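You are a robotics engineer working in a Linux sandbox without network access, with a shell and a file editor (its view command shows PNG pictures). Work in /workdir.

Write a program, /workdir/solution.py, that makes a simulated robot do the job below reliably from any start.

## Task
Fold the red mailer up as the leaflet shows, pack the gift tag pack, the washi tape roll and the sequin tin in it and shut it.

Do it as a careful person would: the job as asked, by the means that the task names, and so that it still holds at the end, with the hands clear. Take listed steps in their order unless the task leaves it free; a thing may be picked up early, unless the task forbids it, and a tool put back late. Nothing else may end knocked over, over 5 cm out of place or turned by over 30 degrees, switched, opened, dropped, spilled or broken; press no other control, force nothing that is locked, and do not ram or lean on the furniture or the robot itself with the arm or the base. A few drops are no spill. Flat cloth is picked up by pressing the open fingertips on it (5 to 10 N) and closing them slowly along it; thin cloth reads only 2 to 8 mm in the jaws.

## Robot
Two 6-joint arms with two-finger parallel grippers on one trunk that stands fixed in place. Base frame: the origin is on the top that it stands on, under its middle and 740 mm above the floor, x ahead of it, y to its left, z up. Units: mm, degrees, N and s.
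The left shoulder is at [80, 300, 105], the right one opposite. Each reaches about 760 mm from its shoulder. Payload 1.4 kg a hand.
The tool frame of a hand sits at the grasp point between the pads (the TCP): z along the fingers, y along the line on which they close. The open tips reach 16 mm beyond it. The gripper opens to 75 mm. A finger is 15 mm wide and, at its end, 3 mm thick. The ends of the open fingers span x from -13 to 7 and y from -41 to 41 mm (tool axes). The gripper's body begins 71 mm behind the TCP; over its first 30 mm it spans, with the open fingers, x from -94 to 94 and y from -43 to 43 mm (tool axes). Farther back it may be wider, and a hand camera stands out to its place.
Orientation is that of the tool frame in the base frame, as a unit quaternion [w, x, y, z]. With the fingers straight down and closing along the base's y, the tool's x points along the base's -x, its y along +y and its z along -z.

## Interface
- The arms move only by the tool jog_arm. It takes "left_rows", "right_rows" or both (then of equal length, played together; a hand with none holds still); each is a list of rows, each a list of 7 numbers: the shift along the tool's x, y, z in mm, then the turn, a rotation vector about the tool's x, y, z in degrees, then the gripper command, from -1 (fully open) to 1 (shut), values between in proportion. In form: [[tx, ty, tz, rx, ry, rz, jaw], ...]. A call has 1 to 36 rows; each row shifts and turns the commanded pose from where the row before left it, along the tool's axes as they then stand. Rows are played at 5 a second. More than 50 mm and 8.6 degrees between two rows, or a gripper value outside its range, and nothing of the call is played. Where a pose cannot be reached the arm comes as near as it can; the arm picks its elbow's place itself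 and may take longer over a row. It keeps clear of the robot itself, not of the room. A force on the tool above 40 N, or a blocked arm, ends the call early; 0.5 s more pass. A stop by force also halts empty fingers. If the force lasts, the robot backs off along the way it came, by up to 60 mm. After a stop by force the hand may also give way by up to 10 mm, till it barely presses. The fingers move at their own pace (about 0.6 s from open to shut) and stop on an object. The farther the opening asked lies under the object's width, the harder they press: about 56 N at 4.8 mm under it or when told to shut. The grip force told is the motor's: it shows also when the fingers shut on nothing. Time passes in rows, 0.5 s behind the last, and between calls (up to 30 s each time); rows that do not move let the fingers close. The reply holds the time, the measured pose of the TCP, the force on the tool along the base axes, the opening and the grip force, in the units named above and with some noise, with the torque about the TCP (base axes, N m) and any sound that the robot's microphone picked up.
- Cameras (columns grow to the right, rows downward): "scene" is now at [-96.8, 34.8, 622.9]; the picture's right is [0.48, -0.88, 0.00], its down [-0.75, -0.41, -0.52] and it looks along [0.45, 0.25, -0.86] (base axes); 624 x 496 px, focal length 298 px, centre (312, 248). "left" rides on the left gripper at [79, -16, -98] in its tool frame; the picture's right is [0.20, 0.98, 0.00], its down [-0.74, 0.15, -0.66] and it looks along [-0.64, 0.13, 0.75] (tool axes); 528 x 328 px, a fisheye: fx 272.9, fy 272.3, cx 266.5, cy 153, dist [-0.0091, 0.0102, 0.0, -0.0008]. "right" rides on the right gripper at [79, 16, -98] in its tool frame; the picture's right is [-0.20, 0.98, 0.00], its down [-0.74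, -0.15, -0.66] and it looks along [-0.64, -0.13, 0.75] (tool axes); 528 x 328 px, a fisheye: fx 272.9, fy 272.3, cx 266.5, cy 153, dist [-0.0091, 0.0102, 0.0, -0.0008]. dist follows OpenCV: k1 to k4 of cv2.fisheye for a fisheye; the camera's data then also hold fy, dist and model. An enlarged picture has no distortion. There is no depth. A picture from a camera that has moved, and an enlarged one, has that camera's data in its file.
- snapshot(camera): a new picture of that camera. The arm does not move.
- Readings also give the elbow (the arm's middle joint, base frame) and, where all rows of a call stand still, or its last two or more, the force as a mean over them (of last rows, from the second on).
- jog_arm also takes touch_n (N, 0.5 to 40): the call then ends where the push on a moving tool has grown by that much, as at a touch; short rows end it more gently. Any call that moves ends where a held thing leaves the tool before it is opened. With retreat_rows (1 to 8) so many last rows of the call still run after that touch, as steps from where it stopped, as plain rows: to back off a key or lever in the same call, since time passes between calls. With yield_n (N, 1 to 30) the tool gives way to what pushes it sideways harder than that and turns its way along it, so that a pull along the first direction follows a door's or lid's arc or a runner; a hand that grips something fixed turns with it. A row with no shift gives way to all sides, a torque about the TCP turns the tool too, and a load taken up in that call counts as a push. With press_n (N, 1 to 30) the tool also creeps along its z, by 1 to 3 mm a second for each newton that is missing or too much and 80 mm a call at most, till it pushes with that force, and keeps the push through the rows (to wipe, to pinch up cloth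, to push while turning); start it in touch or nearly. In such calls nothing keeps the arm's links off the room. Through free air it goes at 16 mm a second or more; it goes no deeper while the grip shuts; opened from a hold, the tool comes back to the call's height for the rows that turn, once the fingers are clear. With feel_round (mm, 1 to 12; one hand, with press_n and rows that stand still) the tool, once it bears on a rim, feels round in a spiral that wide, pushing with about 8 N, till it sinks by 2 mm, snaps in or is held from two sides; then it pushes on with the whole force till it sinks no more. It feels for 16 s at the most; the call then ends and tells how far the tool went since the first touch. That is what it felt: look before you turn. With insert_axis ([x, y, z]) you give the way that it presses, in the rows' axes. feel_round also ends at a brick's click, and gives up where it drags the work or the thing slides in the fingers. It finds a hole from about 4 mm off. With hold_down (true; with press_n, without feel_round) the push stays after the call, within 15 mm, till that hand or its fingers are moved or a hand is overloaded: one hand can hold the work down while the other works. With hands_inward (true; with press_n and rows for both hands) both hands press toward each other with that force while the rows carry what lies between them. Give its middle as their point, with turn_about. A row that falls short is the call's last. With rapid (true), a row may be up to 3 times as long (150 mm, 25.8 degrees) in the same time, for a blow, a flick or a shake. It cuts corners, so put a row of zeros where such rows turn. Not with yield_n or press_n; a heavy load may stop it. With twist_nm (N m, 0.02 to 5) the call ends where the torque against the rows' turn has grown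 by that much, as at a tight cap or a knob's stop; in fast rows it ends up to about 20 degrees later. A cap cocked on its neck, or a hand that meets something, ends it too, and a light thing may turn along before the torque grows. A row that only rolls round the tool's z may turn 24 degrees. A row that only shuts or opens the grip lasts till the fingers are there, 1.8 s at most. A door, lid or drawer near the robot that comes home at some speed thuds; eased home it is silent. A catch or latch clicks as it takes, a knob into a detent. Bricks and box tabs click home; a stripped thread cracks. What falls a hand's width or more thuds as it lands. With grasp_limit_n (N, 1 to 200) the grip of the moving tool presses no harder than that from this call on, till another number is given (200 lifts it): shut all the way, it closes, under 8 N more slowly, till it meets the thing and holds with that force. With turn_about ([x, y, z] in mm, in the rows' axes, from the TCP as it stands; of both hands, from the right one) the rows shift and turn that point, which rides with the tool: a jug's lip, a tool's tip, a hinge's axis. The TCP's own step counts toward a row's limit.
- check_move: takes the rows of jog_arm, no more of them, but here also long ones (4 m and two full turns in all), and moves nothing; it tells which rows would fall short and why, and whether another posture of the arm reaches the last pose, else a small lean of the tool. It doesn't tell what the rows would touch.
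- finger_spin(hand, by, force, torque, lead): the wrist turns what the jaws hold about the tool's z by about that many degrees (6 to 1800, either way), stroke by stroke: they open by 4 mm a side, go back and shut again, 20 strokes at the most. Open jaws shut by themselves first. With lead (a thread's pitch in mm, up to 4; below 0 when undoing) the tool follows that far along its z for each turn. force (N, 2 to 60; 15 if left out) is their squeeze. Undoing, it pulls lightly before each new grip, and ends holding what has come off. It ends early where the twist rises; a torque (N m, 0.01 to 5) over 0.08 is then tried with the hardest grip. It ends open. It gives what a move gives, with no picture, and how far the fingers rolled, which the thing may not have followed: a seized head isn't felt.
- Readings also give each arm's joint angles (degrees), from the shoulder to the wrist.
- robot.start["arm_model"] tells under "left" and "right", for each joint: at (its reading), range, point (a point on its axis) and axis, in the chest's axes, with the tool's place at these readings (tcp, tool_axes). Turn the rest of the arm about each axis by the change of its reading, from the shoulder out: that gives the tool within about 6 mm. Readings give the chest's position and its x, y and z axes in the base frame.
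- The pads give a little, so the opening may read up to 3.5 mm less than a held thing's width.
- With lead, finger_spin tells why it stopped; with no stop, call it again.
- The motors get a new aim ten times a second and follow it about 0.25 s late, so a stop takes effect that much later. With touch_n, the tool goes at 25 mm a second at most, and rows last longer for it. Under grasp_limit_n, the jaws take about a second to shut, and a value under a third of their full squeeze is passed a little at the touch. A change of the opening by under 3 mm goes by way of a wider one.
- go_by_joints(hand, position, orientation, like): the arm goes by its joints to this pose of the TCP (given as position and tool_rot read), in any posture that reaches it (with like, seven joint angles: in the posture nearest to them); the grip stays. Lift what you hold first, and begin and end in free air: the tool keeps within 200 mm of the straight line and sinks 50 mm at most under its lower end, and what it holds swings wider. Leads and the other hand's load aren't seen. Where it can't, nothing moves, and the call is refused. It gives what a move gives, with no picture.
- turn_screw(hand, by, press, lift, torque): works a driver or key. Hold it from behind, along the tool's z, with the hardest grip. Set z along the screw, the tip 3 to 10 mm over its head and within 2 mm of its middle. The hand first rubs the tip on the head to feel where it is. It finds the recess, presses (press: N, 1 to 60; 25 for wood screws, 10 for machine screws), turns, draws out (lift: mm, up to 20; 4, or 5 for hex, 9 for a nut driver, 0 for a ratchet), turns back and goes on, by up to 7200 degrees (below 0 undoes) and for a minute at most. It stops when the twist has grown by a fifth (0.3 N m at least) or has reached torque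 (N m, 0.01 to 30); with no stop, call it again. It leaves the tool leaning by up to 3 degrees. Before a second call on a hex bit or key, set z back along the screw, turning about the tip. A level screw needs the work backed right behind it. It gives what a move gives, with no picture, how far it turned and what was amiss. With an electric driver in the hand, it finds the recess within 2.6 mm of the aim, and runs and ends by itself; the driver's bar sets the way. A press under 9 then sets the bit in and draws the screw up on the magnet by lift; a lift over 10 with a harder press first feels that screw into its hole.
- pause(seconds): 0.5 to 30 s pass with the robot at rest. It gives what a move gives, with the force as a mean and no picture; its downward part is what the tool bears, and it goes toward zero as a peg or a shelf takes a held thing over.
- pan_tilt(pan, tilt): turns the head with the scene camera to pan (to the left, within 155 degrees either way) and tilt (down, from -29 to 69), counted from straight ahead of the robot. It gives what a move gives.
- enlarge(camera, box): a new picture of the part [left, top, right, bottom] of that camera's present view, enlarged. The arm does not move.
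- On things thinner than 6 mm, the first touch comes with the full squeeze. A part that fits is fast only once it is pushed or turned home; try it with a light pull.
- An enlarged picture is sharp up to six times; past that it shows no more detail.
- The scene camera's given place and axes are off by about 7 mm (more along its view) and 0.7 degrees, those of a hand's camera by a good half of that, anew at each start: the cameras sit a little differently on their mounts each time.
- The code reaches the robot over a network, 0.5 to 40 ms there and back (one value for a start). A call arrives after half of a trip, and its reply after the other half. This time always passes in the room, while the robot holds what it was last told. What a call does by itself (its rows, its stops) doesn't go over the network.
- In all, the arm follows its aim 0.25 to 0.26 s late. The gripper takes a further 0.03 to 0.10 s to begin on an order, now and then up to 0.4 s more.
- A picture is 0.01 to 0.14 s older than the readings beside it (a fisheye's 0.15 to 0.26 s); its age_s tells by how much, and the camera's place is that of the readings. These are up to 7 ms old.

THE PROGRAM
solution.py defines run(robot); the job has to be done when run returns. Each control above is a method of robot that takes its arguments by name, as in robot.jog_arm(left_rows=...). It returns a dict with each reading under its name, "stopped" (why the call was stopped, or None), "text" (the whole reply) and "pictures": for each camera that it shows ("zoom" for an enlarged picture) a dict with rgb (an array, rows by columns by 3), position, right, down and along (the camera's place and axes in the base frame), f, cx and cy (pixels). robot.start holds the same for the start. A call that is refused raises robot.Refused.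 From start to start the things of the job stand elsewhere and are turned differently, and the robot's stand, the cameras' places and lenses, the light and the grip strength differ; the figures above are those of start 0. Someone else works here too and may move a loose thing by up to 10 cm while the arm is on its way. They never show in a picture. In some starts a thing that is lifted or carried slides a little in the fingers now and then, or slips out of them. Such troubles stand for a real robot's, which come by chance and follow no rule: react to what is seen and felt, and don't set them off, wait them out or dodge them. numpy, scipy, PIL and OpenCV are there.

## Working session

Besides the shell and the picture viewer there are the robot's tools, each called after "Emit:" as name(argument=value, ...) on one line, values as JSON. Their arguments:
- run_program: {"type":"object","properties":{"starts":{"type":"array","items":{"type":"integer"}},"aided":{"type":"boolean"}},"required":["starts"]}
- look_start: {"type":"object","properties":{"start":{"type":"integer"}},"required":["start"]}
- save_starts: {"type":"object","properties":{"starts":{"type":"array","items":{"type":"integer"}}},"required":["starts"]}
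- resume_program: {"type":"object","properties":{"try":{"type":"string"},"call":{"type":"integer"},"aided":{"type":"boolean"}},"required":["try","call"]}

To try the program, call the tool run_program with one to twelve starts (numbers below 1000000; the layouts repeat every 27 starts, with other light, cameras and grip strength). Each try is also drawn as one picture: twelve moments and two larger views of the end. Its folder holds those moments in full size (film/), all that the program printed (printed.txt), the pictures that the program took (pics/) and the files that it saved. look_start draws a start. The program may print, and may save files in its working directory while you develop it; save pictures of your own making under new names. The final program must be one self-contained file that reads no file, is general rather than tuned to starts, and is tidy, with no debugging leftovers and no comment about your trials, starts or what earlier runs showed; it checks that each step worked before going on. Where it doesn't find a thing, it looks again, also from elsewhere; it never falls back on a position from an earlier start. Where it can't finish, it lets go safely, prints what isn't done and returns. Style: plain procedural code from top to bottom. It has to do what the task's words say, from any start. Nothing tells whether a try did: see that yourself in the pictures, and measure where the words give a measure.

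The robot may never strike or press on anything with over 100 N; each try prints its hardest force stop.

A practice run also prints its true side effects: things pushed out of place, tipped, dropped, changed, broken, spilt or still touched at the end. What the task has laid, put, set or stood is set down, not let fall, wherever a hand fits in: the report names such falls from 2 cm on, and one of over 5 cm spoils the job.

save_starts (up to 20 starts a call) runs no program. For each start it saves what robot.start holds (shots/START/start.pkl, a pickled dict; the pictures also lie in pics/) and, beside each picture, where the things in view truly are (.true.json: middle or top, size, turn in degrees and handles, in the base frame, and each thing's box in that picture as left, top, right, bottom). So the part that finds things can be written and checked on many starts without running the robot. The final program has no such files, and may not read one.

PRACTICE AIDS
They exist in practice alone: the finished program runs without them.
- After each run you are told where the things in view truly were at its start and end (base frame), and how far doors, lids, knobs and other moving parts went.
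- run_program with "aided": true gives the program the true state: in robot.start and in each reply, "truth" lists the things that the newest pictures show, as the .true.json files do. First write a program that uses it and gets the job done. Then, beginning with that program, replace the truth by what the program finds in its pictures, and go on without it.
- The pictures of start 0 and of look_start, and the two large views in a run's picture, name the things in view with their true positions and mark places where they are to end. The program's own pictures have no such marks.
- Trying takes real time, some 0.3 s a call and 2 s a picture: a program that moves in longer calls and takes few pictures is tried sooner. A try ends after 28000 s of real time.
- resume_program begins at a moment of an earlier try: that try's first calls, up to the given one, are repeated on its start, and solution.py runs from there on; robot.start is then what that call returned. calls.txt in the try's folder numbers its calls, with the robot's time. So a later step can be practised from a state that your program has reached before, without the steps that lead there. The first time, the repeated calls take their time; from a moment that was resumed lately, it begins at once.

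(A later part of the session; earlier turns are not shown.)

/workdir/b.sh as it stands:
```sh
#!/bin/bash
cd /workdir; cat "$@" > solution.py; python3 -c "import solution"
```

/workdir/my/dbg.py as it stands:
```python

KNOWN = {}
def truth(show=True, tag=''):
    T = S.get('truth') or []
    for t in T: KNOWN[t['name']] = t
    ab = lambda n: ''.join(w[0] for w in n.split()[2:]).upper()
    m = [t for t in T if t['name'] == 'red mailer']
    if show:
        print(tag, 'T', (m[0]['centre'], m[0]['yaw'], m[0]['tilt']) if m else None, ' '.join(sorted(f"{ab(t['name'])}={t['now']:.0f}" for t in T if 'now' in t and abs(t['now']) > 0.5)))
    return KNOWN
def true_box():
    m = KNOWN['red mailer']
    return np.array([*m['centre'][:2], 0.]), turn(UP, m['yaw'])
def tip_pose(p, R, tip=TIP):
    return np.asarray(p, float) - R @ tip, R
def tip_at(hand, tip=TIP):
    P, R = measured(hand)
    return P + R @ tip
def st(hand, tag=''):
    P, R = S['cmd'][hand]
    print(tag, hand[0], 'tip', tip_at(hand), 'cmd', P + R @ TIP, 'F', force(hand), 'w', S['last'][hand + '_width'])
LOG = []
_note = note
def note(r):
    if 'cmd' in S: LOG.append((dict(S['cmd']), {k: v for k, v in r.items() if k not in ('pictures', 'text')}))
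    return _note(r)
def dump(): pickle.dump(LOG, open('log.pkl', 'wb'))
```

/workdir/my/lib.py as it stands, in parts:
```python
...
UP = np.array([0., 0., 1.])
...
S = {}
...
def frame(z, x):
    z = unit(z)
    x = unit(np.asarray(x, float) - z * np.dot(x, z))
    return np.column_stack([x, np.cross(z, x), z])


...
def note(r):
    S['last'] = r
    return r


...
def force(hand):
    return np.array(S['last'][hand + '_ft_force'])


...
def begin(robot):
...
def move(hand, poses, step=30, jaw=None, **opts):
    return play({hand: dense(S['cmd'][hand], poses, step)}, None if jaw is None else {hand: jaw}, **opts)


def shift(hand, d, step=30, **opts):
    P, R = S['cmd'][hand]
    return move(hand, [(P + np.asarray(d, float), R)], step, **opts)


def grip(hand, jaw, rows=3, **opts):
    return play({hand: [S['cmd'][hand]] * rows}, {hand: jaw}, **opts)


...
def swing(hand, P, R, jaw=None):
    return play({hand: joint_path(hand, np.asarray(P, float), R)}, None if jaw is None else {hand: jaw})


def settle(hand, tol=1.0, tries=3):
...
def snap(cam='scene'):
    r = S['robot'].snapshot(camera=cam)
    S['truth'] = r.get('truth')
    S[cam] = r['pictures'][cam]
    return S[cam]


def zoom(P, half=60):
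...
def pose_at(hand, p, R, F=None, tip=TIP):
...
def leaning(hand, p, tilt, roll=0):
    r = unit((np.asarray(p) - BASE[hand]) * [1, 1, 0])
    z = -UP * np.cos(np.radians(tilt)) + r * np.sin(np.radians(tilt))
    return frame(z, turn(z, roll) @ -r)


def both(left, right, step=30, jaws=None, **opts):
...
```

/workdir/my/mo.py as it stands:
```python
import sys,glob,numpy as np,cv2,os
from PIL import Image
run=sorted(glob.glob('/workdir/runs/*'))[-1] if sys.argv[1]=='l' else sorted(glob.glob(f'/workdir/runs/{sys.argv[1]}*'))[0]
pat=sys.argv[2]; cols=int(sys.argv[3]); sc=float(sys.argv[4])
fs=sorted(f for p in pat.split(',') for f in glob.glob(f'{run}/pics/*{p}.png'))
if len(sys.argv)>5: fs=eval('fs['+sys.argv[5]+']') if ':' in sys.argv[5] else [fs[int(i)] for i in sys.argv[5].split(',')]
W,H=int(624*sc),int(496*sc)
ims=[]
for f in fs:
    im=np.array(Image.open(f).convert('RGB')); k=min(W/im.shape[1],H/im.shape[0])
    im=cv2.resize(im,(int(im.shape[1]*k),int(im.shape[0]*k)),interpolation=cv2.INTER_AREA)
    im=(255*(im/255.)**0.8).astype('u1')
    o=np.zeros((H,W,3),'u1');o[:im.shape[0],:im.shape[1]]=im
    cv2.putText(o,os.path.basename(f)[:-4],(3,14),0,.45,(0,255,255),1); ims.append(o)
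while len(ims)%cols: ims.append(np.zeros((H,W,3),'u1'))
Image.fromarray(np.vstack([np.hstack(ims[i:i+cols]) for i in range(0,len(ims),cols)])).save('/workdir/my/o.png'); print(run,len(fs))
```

Emit:
resume_program(try="012_start22", call=22, aided=true)

```text
start 22: the program ran to its end; ended at 134 s after 38 calls; force stops 0; side effects: parcel is still touched; picture: runs/014_start22/film.png
truly, at the start (base frame, mm): red mailer middle [305.0, 182.0, 2.0], turned 116.0 degrees; gift tag pack middle [425.0, 554.0, 14.0], turned -115.0 degrees; red mailer inside top [302.0, 180.0, 3.0], turned 116.0 degrees; washi tape roll middle [345.0, 596.0, 14.0], turned -118.0 degrees; sequin tin middle [265.0, 638.0, 14.0], turned -118.0 degrees; red mailer right inner wall middle [216.0, 363.0, 2.0], turned to 0.0 degrees (shut 90.0, open 0.0); small kit board middle [345.0, 596.0, 3.0], turned -118.0 degrees; red mailer right wall top middle [231.0, 332.0, 2.0], turned to 0.0 degrees (shut 90.0, open 0.0); red mailer right outer wall middle [247.0, 300.0, 2.0], turned to 0.0 degrees (shut 90.0, open 0.0); red mailer right front ear middle [334.0, 333.0, 2.0], turned to -0.0 degrees (shut 90.0, open 0.0); red mailer left inner wall middle [395.0, 1.0, 2.0], turned to 0.0 degrees (shut 90.0, open 0.0); red mailer right back ear middle [168.0, 251.0, 2.0], turned to 0.0 degrees (shut 90.0, open 0.0); red mailer left wall top middle [379.0, 33.0, 2.0], turned to 0.0 degrees (shut 90.0, open 0.0); red mailer left back ear middle [277.0, 31.0, 2.0], turned to 0.0 degrees (shut 90.0, open 0.0); mailer leaflet middle [-141.0, 314.0, 133.0], turned 86.0 degrees; red mailer right lid wing middle [88.0, 199.0, 2.0], turned to 0.0 degrees (shut 90.0, open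 0.0)
truly, at the end (base frame, mm): red mailer middle [290.0, -24.0, 2.0], turned 29.0 degrees; gift tag pack middle [425.0, 554.0, 14.0], turned -115.0 degrees; red mailer inside top [288.0, -20.0, 3.0], turned 29.0 degrees; red mailer back wall middle [245.0, 58.0, 2.0], turned to 0.0 degrees (shut 90.0, open 0.0); red mailer front wall middle [336.0, -106.0, 2.0], turned to 0.0 degrees (shut 90.0, open 0.0); red mailer right outer wall middle [405.0, 40.0, 2.0], turned to 0.0 degrees (shut 90.0, open 0.0); red mailer right back ear middle [352.0, 117.0, 2.0], turned to 0.2 degrees (shut 90.0, open 0.0); red mailer right front ear middle [442.0, -45.0, 2.0], turned to 0.1 degrees (shut 90.0, open 0.0); red mailer right wall top middle [436.0, 57.0, 2.0], turned to -0.0 degrees (shut 90.0, open 0.0); red mailer lid middle [200.0, 139.0, 2.0], turned to -0.0 degrees (shut 90.0, open 0.0); red mailer left back ear middle [138.0, -2.0, 2.0], turned to 0.2 degrees (shut 90.0, open 0.0); red mailer left outer wall middle [176.0, -88.0, 2.0], turned to 0.0 degrees (shut 90.0, open 0.0); red mailer right lid wing middle [297.0, 194.0, 2.0], turned to 0.2 degrees (shut 90.0, open 0.0); red mailer left front ear middle [228.0, -164.0, 2.0], turned to 0.2 degrees (shut 90.0, open 0.0); red mailer right inner wall middle [467.0, 74.0, 2.0], turned to 0.0 degrees (shut 90.0, open 0.0); red mailer left wall top middle [145.0, -105.0, 2.0], turned to -0.0 degrees (shut 90.0, open 0.0)
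truly, parts that move: red mailer right inner wall turns from 90 (shut) to 0 (open) degrees: 0 at the start, 0 to 0 on the way, 0 at the end; red mailer right wall top turns from 90 (shut) to 0 (open) degrees: 0 at the start, 0 to 0 on the way, -0 at the end; red mailer right outer wall turns from 90 (shut) to 0 (open) degrees: 0 at the start, 0 to 0 on the way, 0 at the end; red mailer right front ear turns from 90 (shut) to 0 (open) degrees: -0 at the start, -0 to 0.1 on the way, 0.1 at the end; red mailer left inner wall turns from 90 (shut) to 0 (open) degrees: 0 at the start, 0 to 0.2 on the way, 0.2 at the end; red mailer right back ear turns from 90 (shut) to 0 (open) degrees: 0 at the start, 0 to 0.2 on the way, 0.2 at the end; red mailer left wall top turns from 90 (shut) to 0 (open) degrees: 0 at the start, 0 to 0 on the way, -0 at the end; red mailer left back ear turns from 90 (shut) to 0 (open) degrees: 0 at the start, 0 to 0.3 on the way, 0.2 at the end
 T ([305.0, -51.0, 2.0], 29.0, 0) 
STOP stopped in row 34 (left hand): the arm was blocked (hand on something outside); the commanded pose is now the measured one []
 l tip [307.1  11.2   7.9] cmd [307.1  11.2   7.9] F [-0.2  0.4  0.8] w 0.0
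in [  31.6 -102.8    0.7] F [ 1.3 -3.1 -0.5]  T ([295.0, -33.0, 2.0], 29.0, 0) 
0 [ 30.5 -93.9   1.3] F [-0.4 -2.  -0.4]  T ([291.0, -25.0, 2.0], 29.0, 0) 
4 [ 25.8 -92.8   2.6] F [ 1.  -1.1 -0.4]  T ([290.0, -24.0, 2.0], 29.0, 0) 
10 [ 23.9 -88.9   5.9] F [-0.2 -1.2 -0.5]  T ([290.0, -24.0, 2.0], 29.0, 0) 
25 [ 26.6 -87.   17.2] F [-2.9 -1.  -0.3]  T ([290.0, -24.0, 2.0], 29.0, 0) 
45 [ 28.2 -87.8  27.5] F [ 0.5 -0.4 -1.9]  T ([290.0, -24.0, 2.0], 29.0, 0) 
60 [ 28.8 -79.7  33.4] F [-3.7 -0.6 -2.1]  T ([290.0, -24.0, 2.0], 29.0, 0) 
push [ 29.5 -51.   33.9] F [ 0.5 -0.9 -0.4]  T ([290.0, -24.0, 2.0], 29.0, 0) 
rel [  31.3 -140.1   36. ] F [-0.5  0.6 -0.3]  T ([290.0, -24.0, 2.0], 29.0, 0) 
push [ 29.1 -36.2  30.3] F [-1.8 -0.7 -0.6]  T ([290.0, -24.0, 2.0], 29.0, 0) 
rel [  32.3 -140.9   38.8] F [-0.2  0.2 -0.7]  T ([290.0, -24.0, 2.0], 29.0, 0) 
push [ 28.7 -14.3  31. ] F [-1.1  0.  -1. ]  T ([290.0, -24.0, 2.0], 29.0, 0) 
rel [  32.9 -139.9   39.3] F [-1.7  1.1 -0.2]  T ([290.0, -24.0, 2.0], 29.0, 0) 
wait [  32.9 -139.9   39.3] F [-1.7  1.1 -0.2]  T ([290.0, -24.0, 2.0], 29.0, 0)
```

```bash
cd /workdir; head -3 $(ls -d runs/* | tail -1)/printed.txt; python3 my/mo.py l zoom 5 0.42
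```

```text
 T ([305.0, -51.0, 2.0], 29.0, 0) 
STOP stopped in row 34 (left hand): the arm was blocked (hand on something outside); the commanded pose is now the measured one []
 l tip [307.1  11.2   7.9] cmd [307.1  11.2   7.9] F [-0.2  0.4  0.8] w 0.0
/workdir/runs/014_start22 14
```

View /workdir/my/o.png

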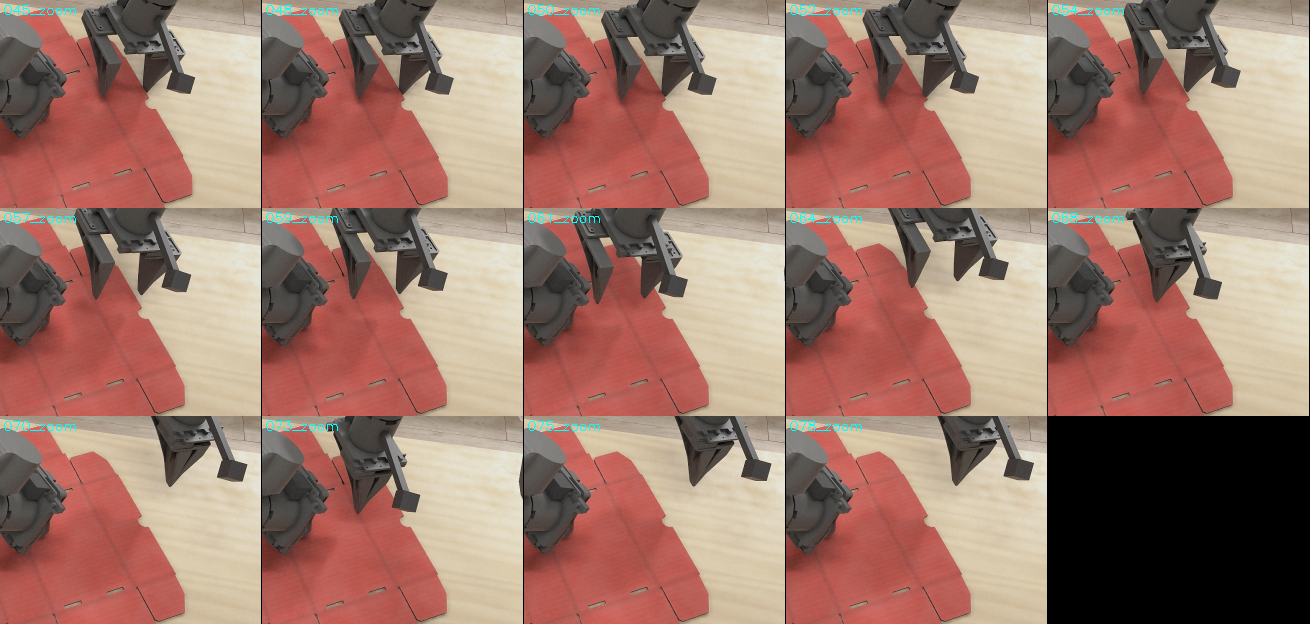

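```bash
cd /workdir; cat > my/e3.py <<'E'
def run(robot):
    begin(robot)
    snap(); truth()
    C,B=true_box(); ex,ey=B[:,0],B[:,1]
    R=frame(-UP*np.cos(.17)+ey*np.sin(.17),-ex)
    pad=np.array([-1,37.5*np.sign(R[:,1]@-ey),15])
    pt=lambda y,z,F=None:pose_at('right',C+30*ex+y*ey+z*UP,R,None if F is None else F[0]*ey+F[1]*UP,pad)
    swing('right',*pt(-140,70),jaw=-1)
    h=C+52*ey+30*ex
    Rl=leaning('left',h,40)
    hold=lambda N:pose_at('left',h+3*UP,Rl,-16*UP-(4+0.6*N)*ey)
    swing('left',*pose_at('left',h+60*UP,Rl),jaw=1)
    move('left',[pose_at('left',h+15*UP,Rl),pose_at('left',h+3*UP,Rl,-5*UP),hold(0)],step=6); st('left')
    def s(tag): 
        print(tag,B.T@(tip_at('right',pad)-C),'F',B.T@force('right'),end=' '); zoom(C-60*ey+30*UP,80); truth()
    move('right',[pt(-140,20)]); settle('right')
    move('right',[pt(-138,0,(0,-2))],step=4)
    both([hold(10)],[pt(-126,0,(10,-2))],step=3); s('in')
    for a,N,T in [(0,10,1),(4,10,3),(10,10,3),(25,8,2),(45,5,1),(60,4,0)]:
        t=np.radians(a)
        both([hold(N)],[pt(-61.5-64*np.cos(t),62*np.sin(t)-a/6,(N,T))],step=2); s(a)
    move('right',[pt(-65,40,(4,0))],step=4); s('push')
    move('right',[pt(-140,40)],step=6); s('rel')
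    grip('right',1); pad=np.array([-1,0,15.])
    move('right',[pt(-140,10),pt(-100,10),pt(-80,25,(3,0)),pt(-45,40,(4,0))],step=6); s('push')
    move('right',[pt(-140,40)],step=6); s('rel')
    move('right',[pt(-120,20),pt(-80,25),pt(-58,40,(3,0)),pt(-25,35,(4,0))],step=6); s('push')
    move('right',[pt(-140,40)],step=6); s('rel')
    robot.pause(seconds=20); s('wait')
    dump()
E
./b.sh my/lib.py my/dbg.py my/e3.py
```

```text
(no output)
```

Emit:
resume_program(try="012_start22", call=22, aided=true)

```text
start 22: the program ran to its end; ended at 131 s after 38 calls; force stops 0; side effects: parcel back is still touched; picture: runs/015_start22/film.png
truly, at the start (base frame, mm): red mailer middle [305.0, 182.0, 2.0], turned 116.0 degrees; gift tag pack middle [425.0, 554.0, 14.0], turned -115.0 degrees; red mailer inside top [302.0, 180.0, 3.0], turned 116.0 degrees; washi tape roll middle [345.0, 596.0, 14.0], turned -118.0 degrees; sequin tin middle [265.0, 638.0, 14.0], turned -118.0 degrees; red mailer right inner wall middle [216.0, 363.0, 2.0], turned to 0.0 degrees (shut 90.0, open 0.0); small kit board middle [345.0, 596.0, 3.0], turned -118.0 degrees; red mailer right wall top middle [231.0, 332.0, 2.0], turned to 0.0 degrees (shut 90.0, open 0.0); red mailer right outer wall middle [247.0, 300.0, 2.0], turned to 0.0 degrees (shut 90.0, open 0.0); red mailer right front ear middle [334.0, 333.0, 2.0], turned to -0.0 degrees (shut 90.0, open 0.0); red mailer left inner wall middle [395.0, 1.0, 2.0], turned to 0.0 degrees (shut 90.0, open 0.0); red mailer right back ear middle [168.0, 251.0, 2.0], turned to 0.0 degrees (shut 90.0, open 0.0); red mailer left wall top middle [379.0, 33.0, 2.0], turned to 0.0 degrees (shut 90.0, open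 0.0); red mailer left back ear middle [277.0, 31.0, 2.0], turned to 0.0 degrees (shut 90.0, open 0.0); mailer leaflet middle [-141.0, 314.0, 133.0], turned 86.0 degrees; red mailer right lid wing middle [88.0, 199.0, 2.0], turned to 0.0 degrees (shut 90.0, open 0.0)
truly, at the end (base frame, mm): red mailer middle [309.0, -57.0, 2.0], turned 28.0 degrees; gift tag pack middle [425.0, 554.0, 14.0], turned -115.0 degrees; red mailer inside top [307.0, -53.0, 3.0], turned 28.0 degrees; washi tape roll middle [345.0, 596.0, 14.0], turned -118.0 degrees; red mailer back wall middle [264.0, 26.0, 2.0], turned to 0.0 degrees (shut 90.0, open 0.0); red mailer front wall middle [354.0, -139.0, 2.0], turned to 0.2 degrees (shut 90.0, open 0.0); red mailer right back ear middle [373.0, 83.0, 2.0], turned to 0.1 degrees (shut 90.0, open 0.0); red mailer right front ear middle [461.0, -80.0, 2.0], turned to 0.0 degrees (shut 90.0, open 0.0); red mailer lid middle [221.0, 107.0, 2.0], turned to 0.2 degrees (shut 90.0, open 0.0); red mailer right outer wall middle [425.0, 5.0, 2.0], turned to 0.2 degrees (shut 90.0, open 0.0); red mailer right lid wing middle [318.0, 161.0, 2.0], turned to 0.2 degrees (shut 90.0, open 0.0); red mailer left back ear middle [157.0, -34.0, 2.0], turned to 0.2 degrees (shut 90.0, open 0.0); red mailer right wall top middle [456.0, 22.0, 2.0], turned to -0.0 degrees (shut 90.0, open 0.0); red mailer left front ear middle [246.0, -197.0, 2.0], turned to 0.1 degrees (shut 90.0, open 0.0); red mailer left outer wall middle [194.0, -119.0, 2.0], turned to 0.2 degrees (shut 90.0, open 0.0); red mailer left lid wing middle [122.0, 55.0, 2.0], turned to 0.2 degrees (shut 90.0, open 0.0)
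truly, parts that move: red mailer right inner wall turns from 90 (shut) to 0 (open) degrees: 0 at the start, 0 to 0 on the way, 0 at the end; red mailer right wall top turns from 90 (shut) to 0 (open) degrees: 0 at the start, 0 to 0 on the way, -0 at the end; red mailer right outer wall turns from 90 (shut) to 0 (open) degrees: 0 at the start, 0 to 1.3 on the way, 0.2 at the end; red mailer right front ear turns from 90 (shut) to 0 (open) degrees: -0 at the start, -0 to 0.1 on the way, 0 at the end; red mailer left inner wall turns from 90 (shut) to 0 (open) degrees: 0 at the start, 0 to 0.2 on the way, 0.2 at the end; red mailer right back ear turns from 90 (shut) to 0 (open) degrees: 0 at the start, 0 to 0.1 on the way, 0.1 at the end; red mailer left wall top turns from 90 (shut) to 0 (open) degrees: 0 at the start, 0 to 0 on the way, 0 at the end; red mailer left back ear turns from 90 (shut) to 0 (open) degrees: 0 at the start, 0 to 0.3 on the way, 0.2 at the end
 T ([305.0, -51.0, 2.0], 29.0, 0) 
 l tip [302.5  18.6   3.4] cmd [262.   55.7 -51.5] F [-4.   5.4 17.8] w 0.0
in [  30.8 -126.3   -0. ] F [ 0.2 -9.6  2.2]  T ([309.0, -56.0, 2.0], 29.0, 0) 
0 [  30.4 -126.4    0.5] F [ 0.6 -8.9  2.6]  T ([309.0, -56.0, 2.0], 29.0, 0) 
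4 [  30.1 -126.4    2.8] F [ -0.7 -10.2  -0.6]  T ([309.0, -56.0, 2.0], 29.0, 1) BW=1
10 [  30.  -126.2    6.1] F [-1.7 -9.3 -0.1]  T ([309.0, -55.0, 3.0], 29.0, 1) BW=2
25 [  30.  -126.5   13.8] F [ 1.2 -8.3 -0.1]  T ([309.0, -55.0, 5.0], 29.0, 4) BW=4 FW=1
45 [  30.3 -125.2   26.9] F [-0.7 -7.9 -1.4]  T ([308.0, -55.0, 9.0], 29.0, 7) BW=7 FW=3 LOW=1 ROW=1
60 [  30.6 -123.6   33.2] F [ 1.7 -9.4  0.1]  T ([308.0, -55.0, 11.0], 29.0, 9) BW=9 FW=4 LOW=1 ROW=1
push [  31.4 -120.8   35.7] F [  1.  -13.7   1.4]  T ([308.0, -55.0, 11.0], 29.0, 9) BW=9 FW=6 LOW=1 ROW=1
rel [  29.6 -141.    33.6] F [-1.7  0.   0. ]  T ([309.0, -56.0, 2.0], 29.0, 0) 
push [ 28.1 -33.6  27.7] F [-0.5 -0.5 -0.5]  T ([309.0, -56.0, 2.0], 28.0, 0) 
rel [  31.3 -139.5   36.8] F [-3.2  0.6 -1.1]  T ([309.0, -56.0, 2.0], 28.0, 0) 
push [ 28.2 -13.7  28.4] F [ 1.1  0.3 -0.5]  T ([309.0, -56.0, 2.0], 28.0, 0) 
rel [  32.4 -138.6   37.5] F [-3.3  0.9  0.1]  T ([309.0, -56.0, 2.0], 28.0, 0) 
wait [  32.4 -138.6   37.5] F [-3.3  0.9  0.1]  T ([309.0, -57.0, 2.0], 28.0, 0)
```

```bash
cd /workdir; head -3 $(ls -d runs/* | tail -1)/printed.txt; python3 my/mo.py l zoom 5 0.42
```

```text
 T ([305.0, -51.0, 2.0], 29.0, 0) 
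 l tip [302.5  18.6   3.4] cmd [262.   55.7 -51.5] F [-4.   5.4 17.8] w 0.0
in [  30.8 -126.3   -0. ] F [ 0.2 -9.6  2.2]  T ([309.0, -56.0, 2.0], 29.0, 0) 
/workdir/runs/015_start22 14
```

View /workdir/my/o.png

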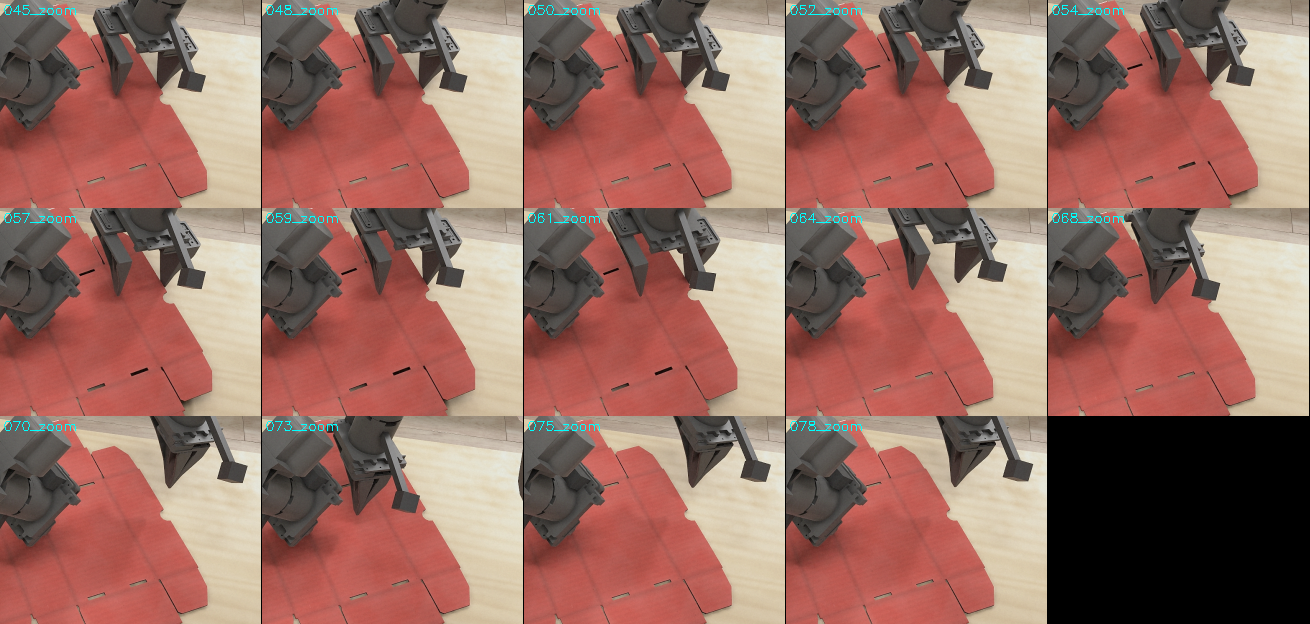

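```bash
cd /workdir; cat > my/e3.py <<'E'
def run(robot):
    begin(robot)
    snap(); truth()
    C,B=true_box(); ex,ey=B[:,0],B[:,1]
    R=frame(-UP*np.cos(.28)+ey*np.sin(.28),-ex)
    pad=np.array([-1,12.5*np.sign(R[:,1]@-ey),15])
    pt=lambda y,z,F=None:pose_at('right',C+30*ex+y*ey+z*UP,R,None if F is None else F[0]*ey+F[1]*UP,pad)
    swing('right',*pt(-140,70),jaw=1/3)
    h=C+5*ey+10*ex
    Rl=leaning('left',h,42)
    hold=lambda N:pose_at('left',h+3*UP,Rl,-16*UP-(2+0.7*N)*ey)
    swing('left',*pose_at('left',h+60*UP,Rl),jaw=1)
    move('left',[pose_at('left',h+15*UP,Rl),pose_at('left',h+3*UP,Rl,-5*UP),hold(0)],step=6); st('left')
    def s(tag): 
        print(tag,B.T@(tip_at('right',pad)-C),'F',B.T@force('right'),end=' '); zoom(C-60*ey+30*UP,80); truth()
    move('right',[pt(-140,20)]); settle('right')
    move('right',[pt(-138,0,(0,-2))],step=4)
    both([hold(10)],[pt(-126,0,(10,-2))],step=3)
    for a,N,T in [(4,10,3),(10,10,3),(25,8,2),(45,6,1),(60,6,0)]:
        t=np.radians(a)
        both([hold(N)],[pt(-61.5-64*np.cos(t),62*np.sin(t)-a/6,(N,T))],step=2); s(a)
    move('right',[pt(-70,45,(6,0))],step=4); s('push')
    move('right',[pt(-70,75),pt(-120,80)],step=6); s('rel')
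    grip('right',1); pad=np.array([-1,0,15.])
    move('right',[pt(-150,80),pt(-150,20),pt(-110,20),pt(-80,35,(4,0)),pt(-45,50,(6,0))],step=6); s('push')
    move('right',[pt(-140,40)],step=6); s('rel')
    robot.pause(seconds=20); s('wait')
    dump()
E
./b.sh my/lib.py my/dbg.py my/e3.py
```

```text
(no output)
```

Emit:
resume_program(try="012_start22", call=22, aided=true)

```text
start 22: the program ran to its end; ended at 123 s after 32 calls; force stops 0; side effects: parcel is still touched; picture: runs/016_start22/film.png
truly, at the start (base frame, mm): red mailer middle [305.0, 182.0, 2.0], turned 116.0 degrees; gift tag pack middle [425.0, 554.0, 14.0], turned -115.0 degrees; red mailer inside top [302.0, 180.0, 3.0], turned 116.0 degrees; washi tape roll middle [345.0, 596.0, 14.0], turned -118.0 degrees; sequin tin middle [265.0, 638.0, 14.0], turned -118.0 degrees; red mailer right inner wall middle [216.0, 363.0, 2.0], turned to 0.0 degrees (shut 90.0, open 0.0); small kit board middle [345.0, 596.0, 3.0], turned -118.0 degrees; red mailer right wall top middle [231.0, 332.0, 2.0], turned to 0.0 degrees (shut 90.0, open 0.0); red mailer right outer wall middle [247.0, 300.0, 2.0], turned to 0.0 degrees (shut 90.0, open 0.0); red mailer right front ear middle [334.0, 333.0, 2.0], turned to -0.0 degrees (shut 90.0, open 0.0); red mailer left inner wall middle [395.0, 1.0, 2.0], turned to 0.0 degrees (shut 90.0, open 0.0); red mailer right back ear middle [168.0, 251.0, 2.0], turned to 0.0 degrees (shut 90.0, open 0.0); red mailer left wall top middle [379.0, 33.0, 2.0], turned to 0.0 degrees (shut 90.0, open 0.0); red mailer left back ear middle [277.0, 31.0, 2.0], turned to 0.0 degrees (shut 90.0, open 0.0); mailer leaflet middle [-141.0,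 314.0, 133.0], turned 86.0 degrees; red mailer right lid wing middle [88.0, 199.0, 2.0], turned to 0.0 degrees (shut 90.0, open 0.0)
truly, at the end (base frame, mm): red mailer middle [309.0, -57.0, 2.0], turned 29.0 degrees; gift tag pack middle [425.0, 554.0, 14.0], turned -115.0 degrees; red mailer inside top [307.0, -54.0, 3.0], turned 29.0 degrees; washi tape roll middle [345.0, 596.0, 14.0], turned -118.0 degrees; sequin tin middle [265.0, 638.0, 14.0], turned -118.0 degrees; red mailer back wall middle [264.0, 26.0, 2.0], turned to 0.0 degrees (shut 90.0, open 0.0); red mailer front wall middle [354.0, -139.0, 2.0], turned to 0.7 degrees (shut 90.0, open 0.0); red mailer right front ear middle [461.0, -80.0, 2.0], turned to 0.1 degrees (shut 90.0, open 0.0); red mailer right outer wall middle [424.0, 6.0, 2.0], turned to 0.0 degrees (shut 90.0, open 0.0); red mailer right back ear middle [372.0, 83.0, 2.0], turned to 0.1 degrees (shut 90.0, open 0.0); red mailer left outer wall middle [194.0, -120.0, 2.0], turned to 0.0 degrees (shut 90.0, open 0.0); red mailer left back ear middle [157.0, -34.0, 2.0], turned to 0.2 degrees (shut 90.0, open 0.0); red mailer lid middle [220.0, 107.0, 2.0], turned to -0.0 degrees (shut 90.0, open 0.0); red mailer right wall top middle [456.0, 23.0, 2.0], turned to -0.0 degrees (shut 90.0, open 0.0); red mailer left front ear middle [246.0, -197.0, 2.0], turned to 0.2 degrees (shut 90.0, open 0.0); red mailer left wall top middle [163.0, -137.0, 2.0], turned to -0.0 degrees (shut 90.0, open 0.0)
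truly, parts that move: red mailer right inner wall turns from 90 (shut) to 0 (open) degrees: 0 at the start, 0 to 0 on the way, 0 at the end; red mailer right wall top turns from 90 (shut) to 0 (open) degrees: 0 at the start, 0 to 0 on the way, -0 at the end; red mailer right outer wall turns from 90 (shut) to 0 (open) degrees: 0 at the start, 0 to 0 on the way, 0 at the end; red mailer right front ear turns from 90 (shut) to 0 (open) degrees: -0 at the start, -0 to 0.1 on the way, 0.1 at the end; red mailer left inner wall turns from 90 (shut) to 0 (open) degrees: 0 at the start, 0 to 0.2 on the way, 0.2 at the end; red mailer right back ear turns from 90 (shut) to 0 (open) degrees: 0 at the start, 0 to 0.1 on the way, 0.1 at the end; red mailer left wall top turns from 90 (shut) to 0 (open) degrees: 0 at the start, 0 to 0 on the way, -0 at the end; red mailer left back ear turns from 90 (shut) to 0 (open) degrees: 0 at the start, 0 to 0.3 on the way, 0.2 at the end
 T ([305.0, -51.0, 2.0], 29.0, 0) 
 l tip [306.  -31.8   3.4] cmd [259.8  26.3 -67.2] F [-2.2  4.1 19.4] w 0.0
4 [  31.5 -121.6    2.5] F [ 1.6 -9.  -1.8]  T ([306.0, -51.0, 2.0], 29.0, 0) 
10 [  31.4 -121.5    4.5] F [-2.1 -8.  -2. ]  T ([306.0, -51.0, 2.0], 29.0, 0) FW=2
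25 [ 20.9 -87.5  20. ] F [-0.3  0.1 -0.7]  T ([309.0, -56.0, 2.0], 29.0, 0) FW=1
45 [ 23.2 -82.6  31.4] F [-0.1 -0.5 -0.9]  T ([309.0, -56.0, 2.0], 29.0, 0) FW=1
60 [ 25.2 -71.1  36.9] F [-2.7 -0.4 -1.5]  T ([309.0, -57.0, 2.0], 29.0, 0) FW=1
push [ 26.  -48.7  38.9] F [ 2.3 -0.5 -0.5]  T ([309.0, -57.0, 2.0], 29.0, 0) FW=1
rel [  30.2 -118.8   77.4] F [-1.6  1.5 -0.9]  T ([309.0, -57.0, 2.0], 29.0, 0) FW=1
push [ 25.3 -26.8  42.9] F [-0.3 -0.8 -1.3]  T ([309.0, -57.0, 2.0], 29.0, 0) FW=1
rel [  31.3 -138.8   37. ] F [-4.7  2.  -1.5]  T ([309.0, -57.0, 2.0], 29.0, 0) FW=1
wait [  31.3 -138.8   37. ] F [-4.7  2.  -1.5]  T ([309.0, -57.0, 2.0], 29.0, 0) FW=1
```

```bash
cd /workdir; python3 my/mo.py l zoom 5 0.42
```

```text
/workdir/runs/016_start22 10
```

View /workdir/my/o.png

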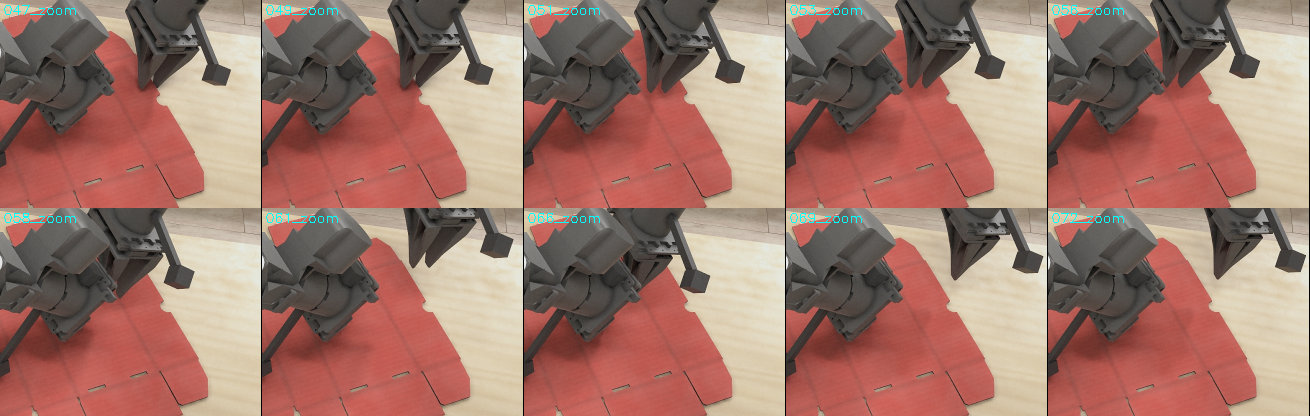

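```bash
cd /workdir; cat >> my/dbg.py <<'E'
def now(name):
    for t in S['last'].get('truth', []):
        KNOWN[t['name']] = t
    return KNOWN.get('red mailer ' + name, {}).get('now')
E
cat > my/e3.py <<'E'
def run(robot):
    begin(robot)
    snap(); truth()
    C,B=true_box(); ex,ey=B[:,0],B[:,1]
    first=True
    for tilt,gap,N in [(6,60,12),(14,30,14),(6,60,16)]:
        R=frame(-UP*np.cos(np.radians(tilt))+ey*np.sin(np.radians(tilt)),-ex)
        pad=np.array([-1,gap/2*np.sign(R[:,1]@-ey),15])
        pt=lambda y,z,F=None:pose_at('right',C+30*ex+y*ey+z*UP,R,None if F is None else F[0]*ey+F[1]*UP,pad)
        swing('right',*pt(-145,70),jaw=1-gap/37.5)
        if first:
            h=C+5*ey+10*ex
            Rl=leaning('left',h,42)
            hold=lambda N:pose_at('left',h+3*UP,Rl,-16*UP-(2+0.7*N)*ey)
            swing('left',*pose_at('left',h+60*UP,Rl),jaw=1)
            move('left',[pose_at('left',h+15*UP,Rl),pose_at('left',h+3*UP,Rl,-5*UP),hold(0)],step=6)
            zoom(C-60*ey+30*UP,80); first=False
        now('x'); C,B=true_box()
        def s(tag): 
            print(tag,(B.T@(tip_at('right',pad)-C))[1:],(B.T@force('right'))[1:],now('front wall'),KNOWN['red mailer']['tilt'],end=' | ')
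        move('right',[pt(-142,20)]); settle('right')
        move('right',[pt(-140,0,(0,-2))],step=4)
        both([hold(N)],[pt(-126,0,(N,-3))],step=5); s('in')
        for z in range(0,45,4):
            move('right',[pt(-61.5-np.sqrt(64**2-z*z),z,(N,2))],step=2); s(z)
            if z>8 and now('front wall')<1.5: break
        print()
        if now('front wall')>10: break
        both([hold(0)],[pt(-145,50)],step=10)
    zoom(C-60*ey+30*UP,80)
    dump()
E
./b.sh my/lib.py my/dbg.py my/e3.py
```

```text
(no output)
```

Emit:
resume_program(try="012_start22", call=22, aided=true)

```text
start 22: the program ran to its end; ended at 113 s after 44 calls; force stops 0; side effects: parcel is still touched; parcel front is still touched; picture: runs/017_start22/film.png
truly, at the start (base frame, mm): red mailer middle [305.0, 182.0, 2.0], turned 116.0 degrees; gift tag pack middle [425.0, 554.0, 14.0], turned -115.0 degrees; red mailer inside top [302.0, 180.0, 3.0], turned 116.0 degrees; washi tape roll middle [345.0, 596.0, 14.0], turned -118.0 degrees; sequin tin middle [265.0, 638.0, 14.0], turned -118.0 degrees; red mailer right inner wall middle [216.0, 363.0, 2.0], turned to 0.0 degrees (shut 90.0, open 0.0); small kit board middle [345.0, 596.0, 3.0], turned -118.0 degrees; red mailer right wall top middle [231.0, 332.0, 2.0], turned to 0.0 degrees (shut 90.0, open 0.0); red mailer right outer wall middle [247.0, 300.0, 2.0], turned to 0.0 degrees (shut 90.0, open 0.0); red mailer right front ear middle [334.0, 333.0, 2.0], turned to -0.0 degrees (shut 90.0, open 0.0); red mailer left inner wall middle [395.0, 1.0, 2.0], turned to 0.0 degrees (shut 90.0, open 0.0); red mailer right back ear middle [168.0, 251.0, 2.0], turned to 0.0 degrees (shut 90.0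, open 0.0); red mailer left wall top middle [379.0, 33.0, 2.0], turned to 0.0 degrees (shut 90.0, open 0.0); red mailer left back ear middle [277.0, 31.0, 2.0], turned to 0.0 degrees (shut 90.0, open 0.0); mailer leaflet middle [-141.0, 314.0, 133.0], turned 86.0 degrees; red mailer right lid wing middle [88.0, 199.0, 2.0], turned to 0.0 degrees (shut 90.0, open 0.0)
truly, at the end (base frame, mm): red mailer middle [306.0, -51.0, 2.0], turned 30.0 degrees; red mailer inside top [304.0, -47.0, 3.0], turned 30.0 degrees; washi tape roll middle [345.0, 596.0, 14.0], turned -118.0 degrees; sequin tin middle [265.0, 638.0, 14.0], turned -118.0 degrees; red mailer front wall middle [345.0, -119.0, 29.0], turned to 57.8 degrees (shut 90.0, open 0.0); red mailer back wall middle [259.0, 31.0, 2.0], turned to 0.0 degrees (shut 90.0, open 0.0); red mailer right front ear middle [451.0, -58.0, 28.0], turned to 0.1 degrees (shut 90.0, open 0.0); red mailer right outer wall middle [419.0, 14.0, 2.0], turned to 0.1 degrees (shut 90.0, open 0.0); red mailer left outer wall middle [192.0, -116.0, 2.0], turned to 0.2 degrees (shut 90.0, open 0.0); red mailer right back ear middle [366.0, 90.0, 2.0], turned to 0.1 degrees (shut 90.0, open 0.0); red mailer left back ear middle [153.0, -31.0, 2.0], turned to 0.3 degrees (shut 90.0, open 0.0); red mailer left front ear middle [238.0, -179.0, 28.0], turned to 0.2 degrees (shut 90.0, open 0.0); red mailer right wall top middle [451.0, 32.0, 2.0], turned to -0.0 degrees (shut 90.0, open 0.0); red mailer left wall top middle [161.0, -134.0, 2.0], turned to 0.0 degrees (shut 90.0, open 0.0); red mailer lid middle [213.0, 111.0, 2.0], turned to -0.1 degrees (shut 90.0, open 0.0); red mailer right inner wall middle [481.0, 50.0, 2.0], turned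 to 0.0 degrees (shut 90.0, open 0.0)
truly, parts that move: red mailer right inner wall turns from 90 (shut) to 0 (open) degrees: 0 at the start, 0 to 0 on the way, 0 at the end; red mailer right wall top turns from 90 (shut) to 0 (open) degrees: 0 at the start, 0 to 0 on the way, -0 at the end; red mailer right outer wall turns from 90 (shut) to 0 (open) degrees: 0 at the start, 0 to 0.1 on the way, 0.1 at the end; red mailer right front ear turns from 90 (shut) to 0 (open) degrees: -0 at the start, -0 to 0.1 on the way, 0.1 at the end; red mailer left inner wall turns from 90 (shut) to 0 (open) degrees: 0 at the start, 0 to 0.2 on the way, 0.2 at the end; red mailer right back ear turns from 90 (shut) to 0 (open) degrees: 0 at the start, 0 to 0.1 on the way, 0.1 at the end; red mailer left wall top turns from 90 (shut) to 0 (open) degrees: 0 at the start, 0 to 0 on the way, 0 at the end; red mailer left back ear turns from 90 (shut) to 0 (open) degrees: 0 at the start, 0 to 0.3 on the way, 0.3 at the end
 T ([305.0, -51.0, 2.0], 29.0, 0) 
in [-122.2   -0. ] [-10.7   5.5] 0.2 0 | 0 [-122.2    0.7] [-11.    1.8] 0.2 0 | 4 [-122.3    1. ] [-11.   -0.8] 0.2 0 | 8 [-122.1    1.1] [-10.8  -1.3] 0.3 0 | 12 [-122.    3.] [-11.1  -1.8] 1.8 0 | 16 [-121.8    5.7] [-11.3  -1.7] 4.1 0 | 20 [-121.4    9.6] [-11.   -2.2] 7.4 0 | 24 [-120.9   12.5] [-11.1  -2.9] 10.2 0 | 28 [-120.4   15.4] [-12.   -2.3] 12.7 0 | 32 [-119.2   19.4] [-11.8  -3.2] 16.4 0 | 36 [-75.7  24.6] [-4.1 -3.5] 2.4 0 | 40 [-75.8  24.8] [-4.4 -5. ] 2.4 0 | 44 [-77.4  25.9] [-5.3 -7.2] 2.5 0 | 
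in [-118.2    1.5] [-13.3   5.5] 2.6 0 | 0 [-117.4    2.1] [-10.2   0.3] 2.6 0 | 4 [-116.5    2. ] [-10.2   0.2] 2.7 0 | 8 [-113.9    2.9] [-9.3 -1.4] 3.5 0 | 12 [-113.1    5.7] [-9.4 -2.2] 5.9 0 | 16 [-112.6    8.6] [-9.3 -1.4] 8.5 0 | 20 [-111.5   12.3] [-9.3 -1.3] 11.8 0 | 24 [-110.6   14.5] [-9.2 -2. ] 13.9 0 | 28 [-109.    18.7] [-9.7 -2.1] 17.7 0 | 32 [-107.5   21.6] [-9.3 -2.2] 20.3 0 | 36 [-104.1   28.2] [-8.7 -1.3] 26.8 0 | 40 [-99.7  35.4] [-9.1 -0.6] 34.2 0 | 44 [-79.8  43.6] [-5.6  0.8] 57.4 0 |
```

```bash
cd /workdir; tail -2 runs/017_start22/calls.txt; cat > my/e6.py <<'E'
def run(robot):
    begin(robot); now('x')
    C,B=true_box(); ex,ey=B[:,0],B[:,1]
    tilt,gap=25,30
    R=frame(-UP*np.cos(np.radians(tilt))+ey*np.sin(np.radians(tilt)),-ex)
    pad=np.array([-1,gap/2*np.sign(R[:,1]@-ey),15])
    pt=lambda y,z,F=None:pose_at('right',C+30*ex+y*ey+z*UP,R,None if F is None else F[0]*ey+F[1]*UP,pad)
    def s(tag): 
        print(tag,(B.T@(tip_at('right',pad)-C))[1:],(B.T@force('right'))[1:],now('front wall'),KNOWN['red mailer']['tilt'],end=' | ')
    shift('right',-25*ey+40*UP); s('rel')
    move('right',[pt(-140,80)],jaw=1); pad=np.array([-1,0,15.])
    R=frame(-UP*np.cos(.8)+ey*np.sin(.8),-ex)
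    move('right',[pt(-140,80),pt(-140,30)]); s('rel')
    for y,z in [(-75,45),(-62,50),(-50,50),(-40,48),(-28,42)]:
        move('right',[pt(-125,35),pt(-90,40,(3,0)),pt(y,z,(5,0))],step=6); s('push'); 
        move('right',[pt(-125,35)],step=10); s('rel'); print()
    note(robot.pause(seconds=10)); s('10s')
    note(robot.pause(seconds=30)); s('40s')
    note(robot.pause(seconds=30)); s('70s')
    snap(); zoom(C-60*ey+30*UP,80)
E
./b.sh my/lib.py my/dbg.py my/e6.py
```

```text
65 112.6 s jog_arm
66 112.6 s enlarge
```

Emit:
resume_program(try="017_start22", call=66, aided=true)

```text
start 22: the program ran to its end; ended at 221 s after 18 calls; force stops 0; side effects: parcel is still touched; picture: runs/018_start22/film.png
truly, at the start (base frame, mm): red mailer middle [305.0, 182.0, 2.0], turned 116.0 degrees; gift tag pack middle [425.0, 554.0, 14.0], turned -115.0 degrees; red mailer inside top [302.0, 180.0, 3.0], turned 116.0 degrees; washi tape roll middle [345.0, 596.0, 14.0], turned -118.0 degrees; sequin tin middle [265.0, 638.0, 14.0], turned -118.0 degrees; red mailer right inner wall middle [216.0, 363.0, 2.0], turned to 0.0 degrees (shut 90.0, open 0.0); small kit board middle [345.0, 596.0, 3.0], turned -118.0 degrees; red mailer right wall top middle [231.0, 332.0, 2.0], turned to 0.0 degrees (shut 90.0, open 0.0); red mailer right outer wall middle [247.0, 300.0, 2.0], turned to 0.0 degrees (shut 90.0, open 0.0); red mailer right front ear middle [334.0, 333.0, 2.0], turned to -0.0 degrees (shut 90.0, open 0.0); red mailer left inner wall middle [395.0, 1.0, 2.0], turned to 0.0 degrees (shut 90.0, open 0.0); red mailer right back ear middle [168.0, 251.0, 2.0], turned to 0.0 degrees (shut 90.0, open 0.0); red mailer left wall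 top middle [379.0, 33.0, 2.0], turned to 0.0 degrees (shut 90.0, open 0.0); red mailer left back ear middle [277.0, 31.0, 2.0], turned to 0.0 degrees (shut 90.0, open 0.0); mailer leaflet middle [-141.0, 314.0, 133.0], turned 86.0 degrees; red mailer right lid wing middle [88.0, 199.0, 2.0], turned to 0.0 degrees (shut 90.0, open 0.0)
truly, at the end (base frame, mm): red mailer middle [304.0, -50.0, 2.0], turned 30.0 degrees; gift tag pack middle [425.0, 554.0, 14.0], turned -115.0 degrees; red mailer inside top [302.0, -47.0, 3.0], turned 30.0 degrees; washi tape roll middle [345.0, 596.0, 14.0], turned -118.0 degrees; sequin tin middle [265.0, 638.0, 14.0], turned -118.0 degrees; red mailer front wall middle [349.0, -128.0, 17.0], turned to 29.3 degrees (shut 90.0, open 0.0); red mailer back wall middle [257.0, 31.0, 2.0], turned to 0.0 degrees (shut 90.0, open 0.0); red mailer right front ear middle [454.0, -66.0, 17.0], turned to 0.0 degrees (shut 90.0, open 0.0); red mailer right outer wall middle [418.0, 15.0, 2.0], turned to 0.0 degrees (shut 90.0, open 0.0); red mailer left outer wall middle [190.0, -116.0, 2.0], turned to 0.0 degrees (shut 90.0, open 0.0); red mailer right back ear middle [364.0, 91.0, 2.0], turned to 0.2 degrees (shut 90.0, open 0.0); red mailer left front ear middle [242.0, -188.0, 17.0], turned to 0.2 degrees (shut 90.0, open 0.0); red mailer left back ear middle [152.0, -31.0, 2.0], turned to 0.2 degrees (shut 90.0, open 0.0); red mailer right wall top middle [449.0, 33.0, 2.0], turned to -0.0 degrees (shut 90.0, open 0.0); red mailer left wall top middle [159.0, -133.0, 2.0], turned to -0.0 degrees (shut 90.0, open 0.0); red mailer lid middle [211.0, 111.0, 2.0], turned to -0.0 degrees (shut 90.0, open 0.0)
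truly, parts that move: red mailer right inner wall turns from 90 (shut) to 0 (open) degrees: 0 at the start, 0 to 0 on the way, 0 at the end; red mailer right wall top turns from 90 (shut) to 0 (open) degrees: 0 at the start, 0 to 0 on the way, -0 at the end; red mailer right outer wall turns from 90 (shut) to 0 (open) degrees: 0 at the start, 0 to 0.1 on the way, 0 at the end; red mailer right front ear turns from 90 (shut) to 0 (open) degrees: -0 at the start, -0 to 0.1 on the way, 0 at the end; red mailer left inner wall turns from 90 (shut) to 0 (open) degrees: 0 at the start, 0 to 0.2 on the way, 0.2 at the end; red mailer right back ear turns from 90 (shut) to 0 (open) degrees: 0 at the start, 0 to 0.2 on the way, 0.2 at the end; red mailer left wall top turns from 90 (shut) to 0 (open) degrees: 0 at the start, 0 to 0 on the way, -0 at the end; red mailer left back ear turns from 90 (shut) to 0 (open) degrees: 0 at the start, 0 to 0.3 on the way, 0.2 at the end
rel [-84.1  89.4] [ 1.2 -2.2] 28.9 0 | UNREACH right 2 5 (array([  6.6,  50.3,  53.3,  98.7,  41.2, -31.8]), np.float64(-10.699170804220671))
STOP None [('right hand out of reach, approached as far as the arm can', 'row 2 (row 2: joint 4 at its end (1 is at the shoulder); short by 4.0 mm and 4.0 degrees)')]
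rel [-99.4  89.7] [0.7 1.6] 28.9 0 | push [-62.7  65.4] [-2.3  1.3] 51.0 0 | rel [-119.7   36.2] [ 1.8 -1.8] 29.5 0 | 
push [-45.2  57.3] [-1.5 -0.3] 39.6 0 | rel [-119.8   37.8] [ 1.7 -0.6] 31.1 0 | 
push [-35.8  51.2] [-2.8 -0.5] 39.6 0 | rel [-118.8   36.4] [2.4 0. ] 30.3 0 | 
push [-25.9  50.3] [-0.9  0.2] 29.3 0 | rel [-120.9   36.6] [ 1.5 -0.9] 29.3 0 | 
push [-14.   44.8] [-1.4 -0.4] 29.3 0 | rel [-119.7   37.4] [ 0.7 -0.7] 29.3 0 | 
10s [-121.    36.8] [2.  0.6] 29.3 0 | 40s [-121.9   36.6] [ 1.3 -0.2] 29.3 0 | 70s [-122.7   36.3] [ 0.9 -1. ] 29.3 0 |
```

```bash
cd /workdir; cat > my/e6.py <<'E'
def run(robot):
    begin(robot); now('x')
    C,B=true_box(); ex,ey=B[:,0],B[:,1]
    pad=np.array([-1,0,15.])
    R=frame(-UP*np.cos(.8)+ey*np.sin(.8),-ex)
    pt=lambda y,z,F=None:pose_at('right',C+30*ex+y*ey+z*UP,R,None if F is None else F[0]*ey+F[1]*UP,pad)
    def s(tag): 
        print(tag,(B.T@(tip_at('right',pad)-C))[1:],(B.T@force('right'))[1:],now('front wall'),KNOWN['red mailer']['tilt'],end=' | ')
    move('right',[pt(-145,35),pt(-145,12)])
    for y,z in [(-75,40),(-64,45),(-52,45),(-40,45),(-28,40),(-15,35)]:
        move('right',[pt(-125,15),pt(-95,25,(3,1)),pt(y,z,(6,0))],step=6); s('push'); 
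        move('right',[pt(-95,25),pt(-125,15)],step=10); s('rel'); print()
    note(robot.pause(seconds=30)); s('30s')
    note(robot.pause(seconds=30)); s('60s')
    snap(); zoom(C-60*ey+30*UP,80)
E
./b.sh my/lib.py my/dbg.py my/e6.py
```

```text
(no output)
```

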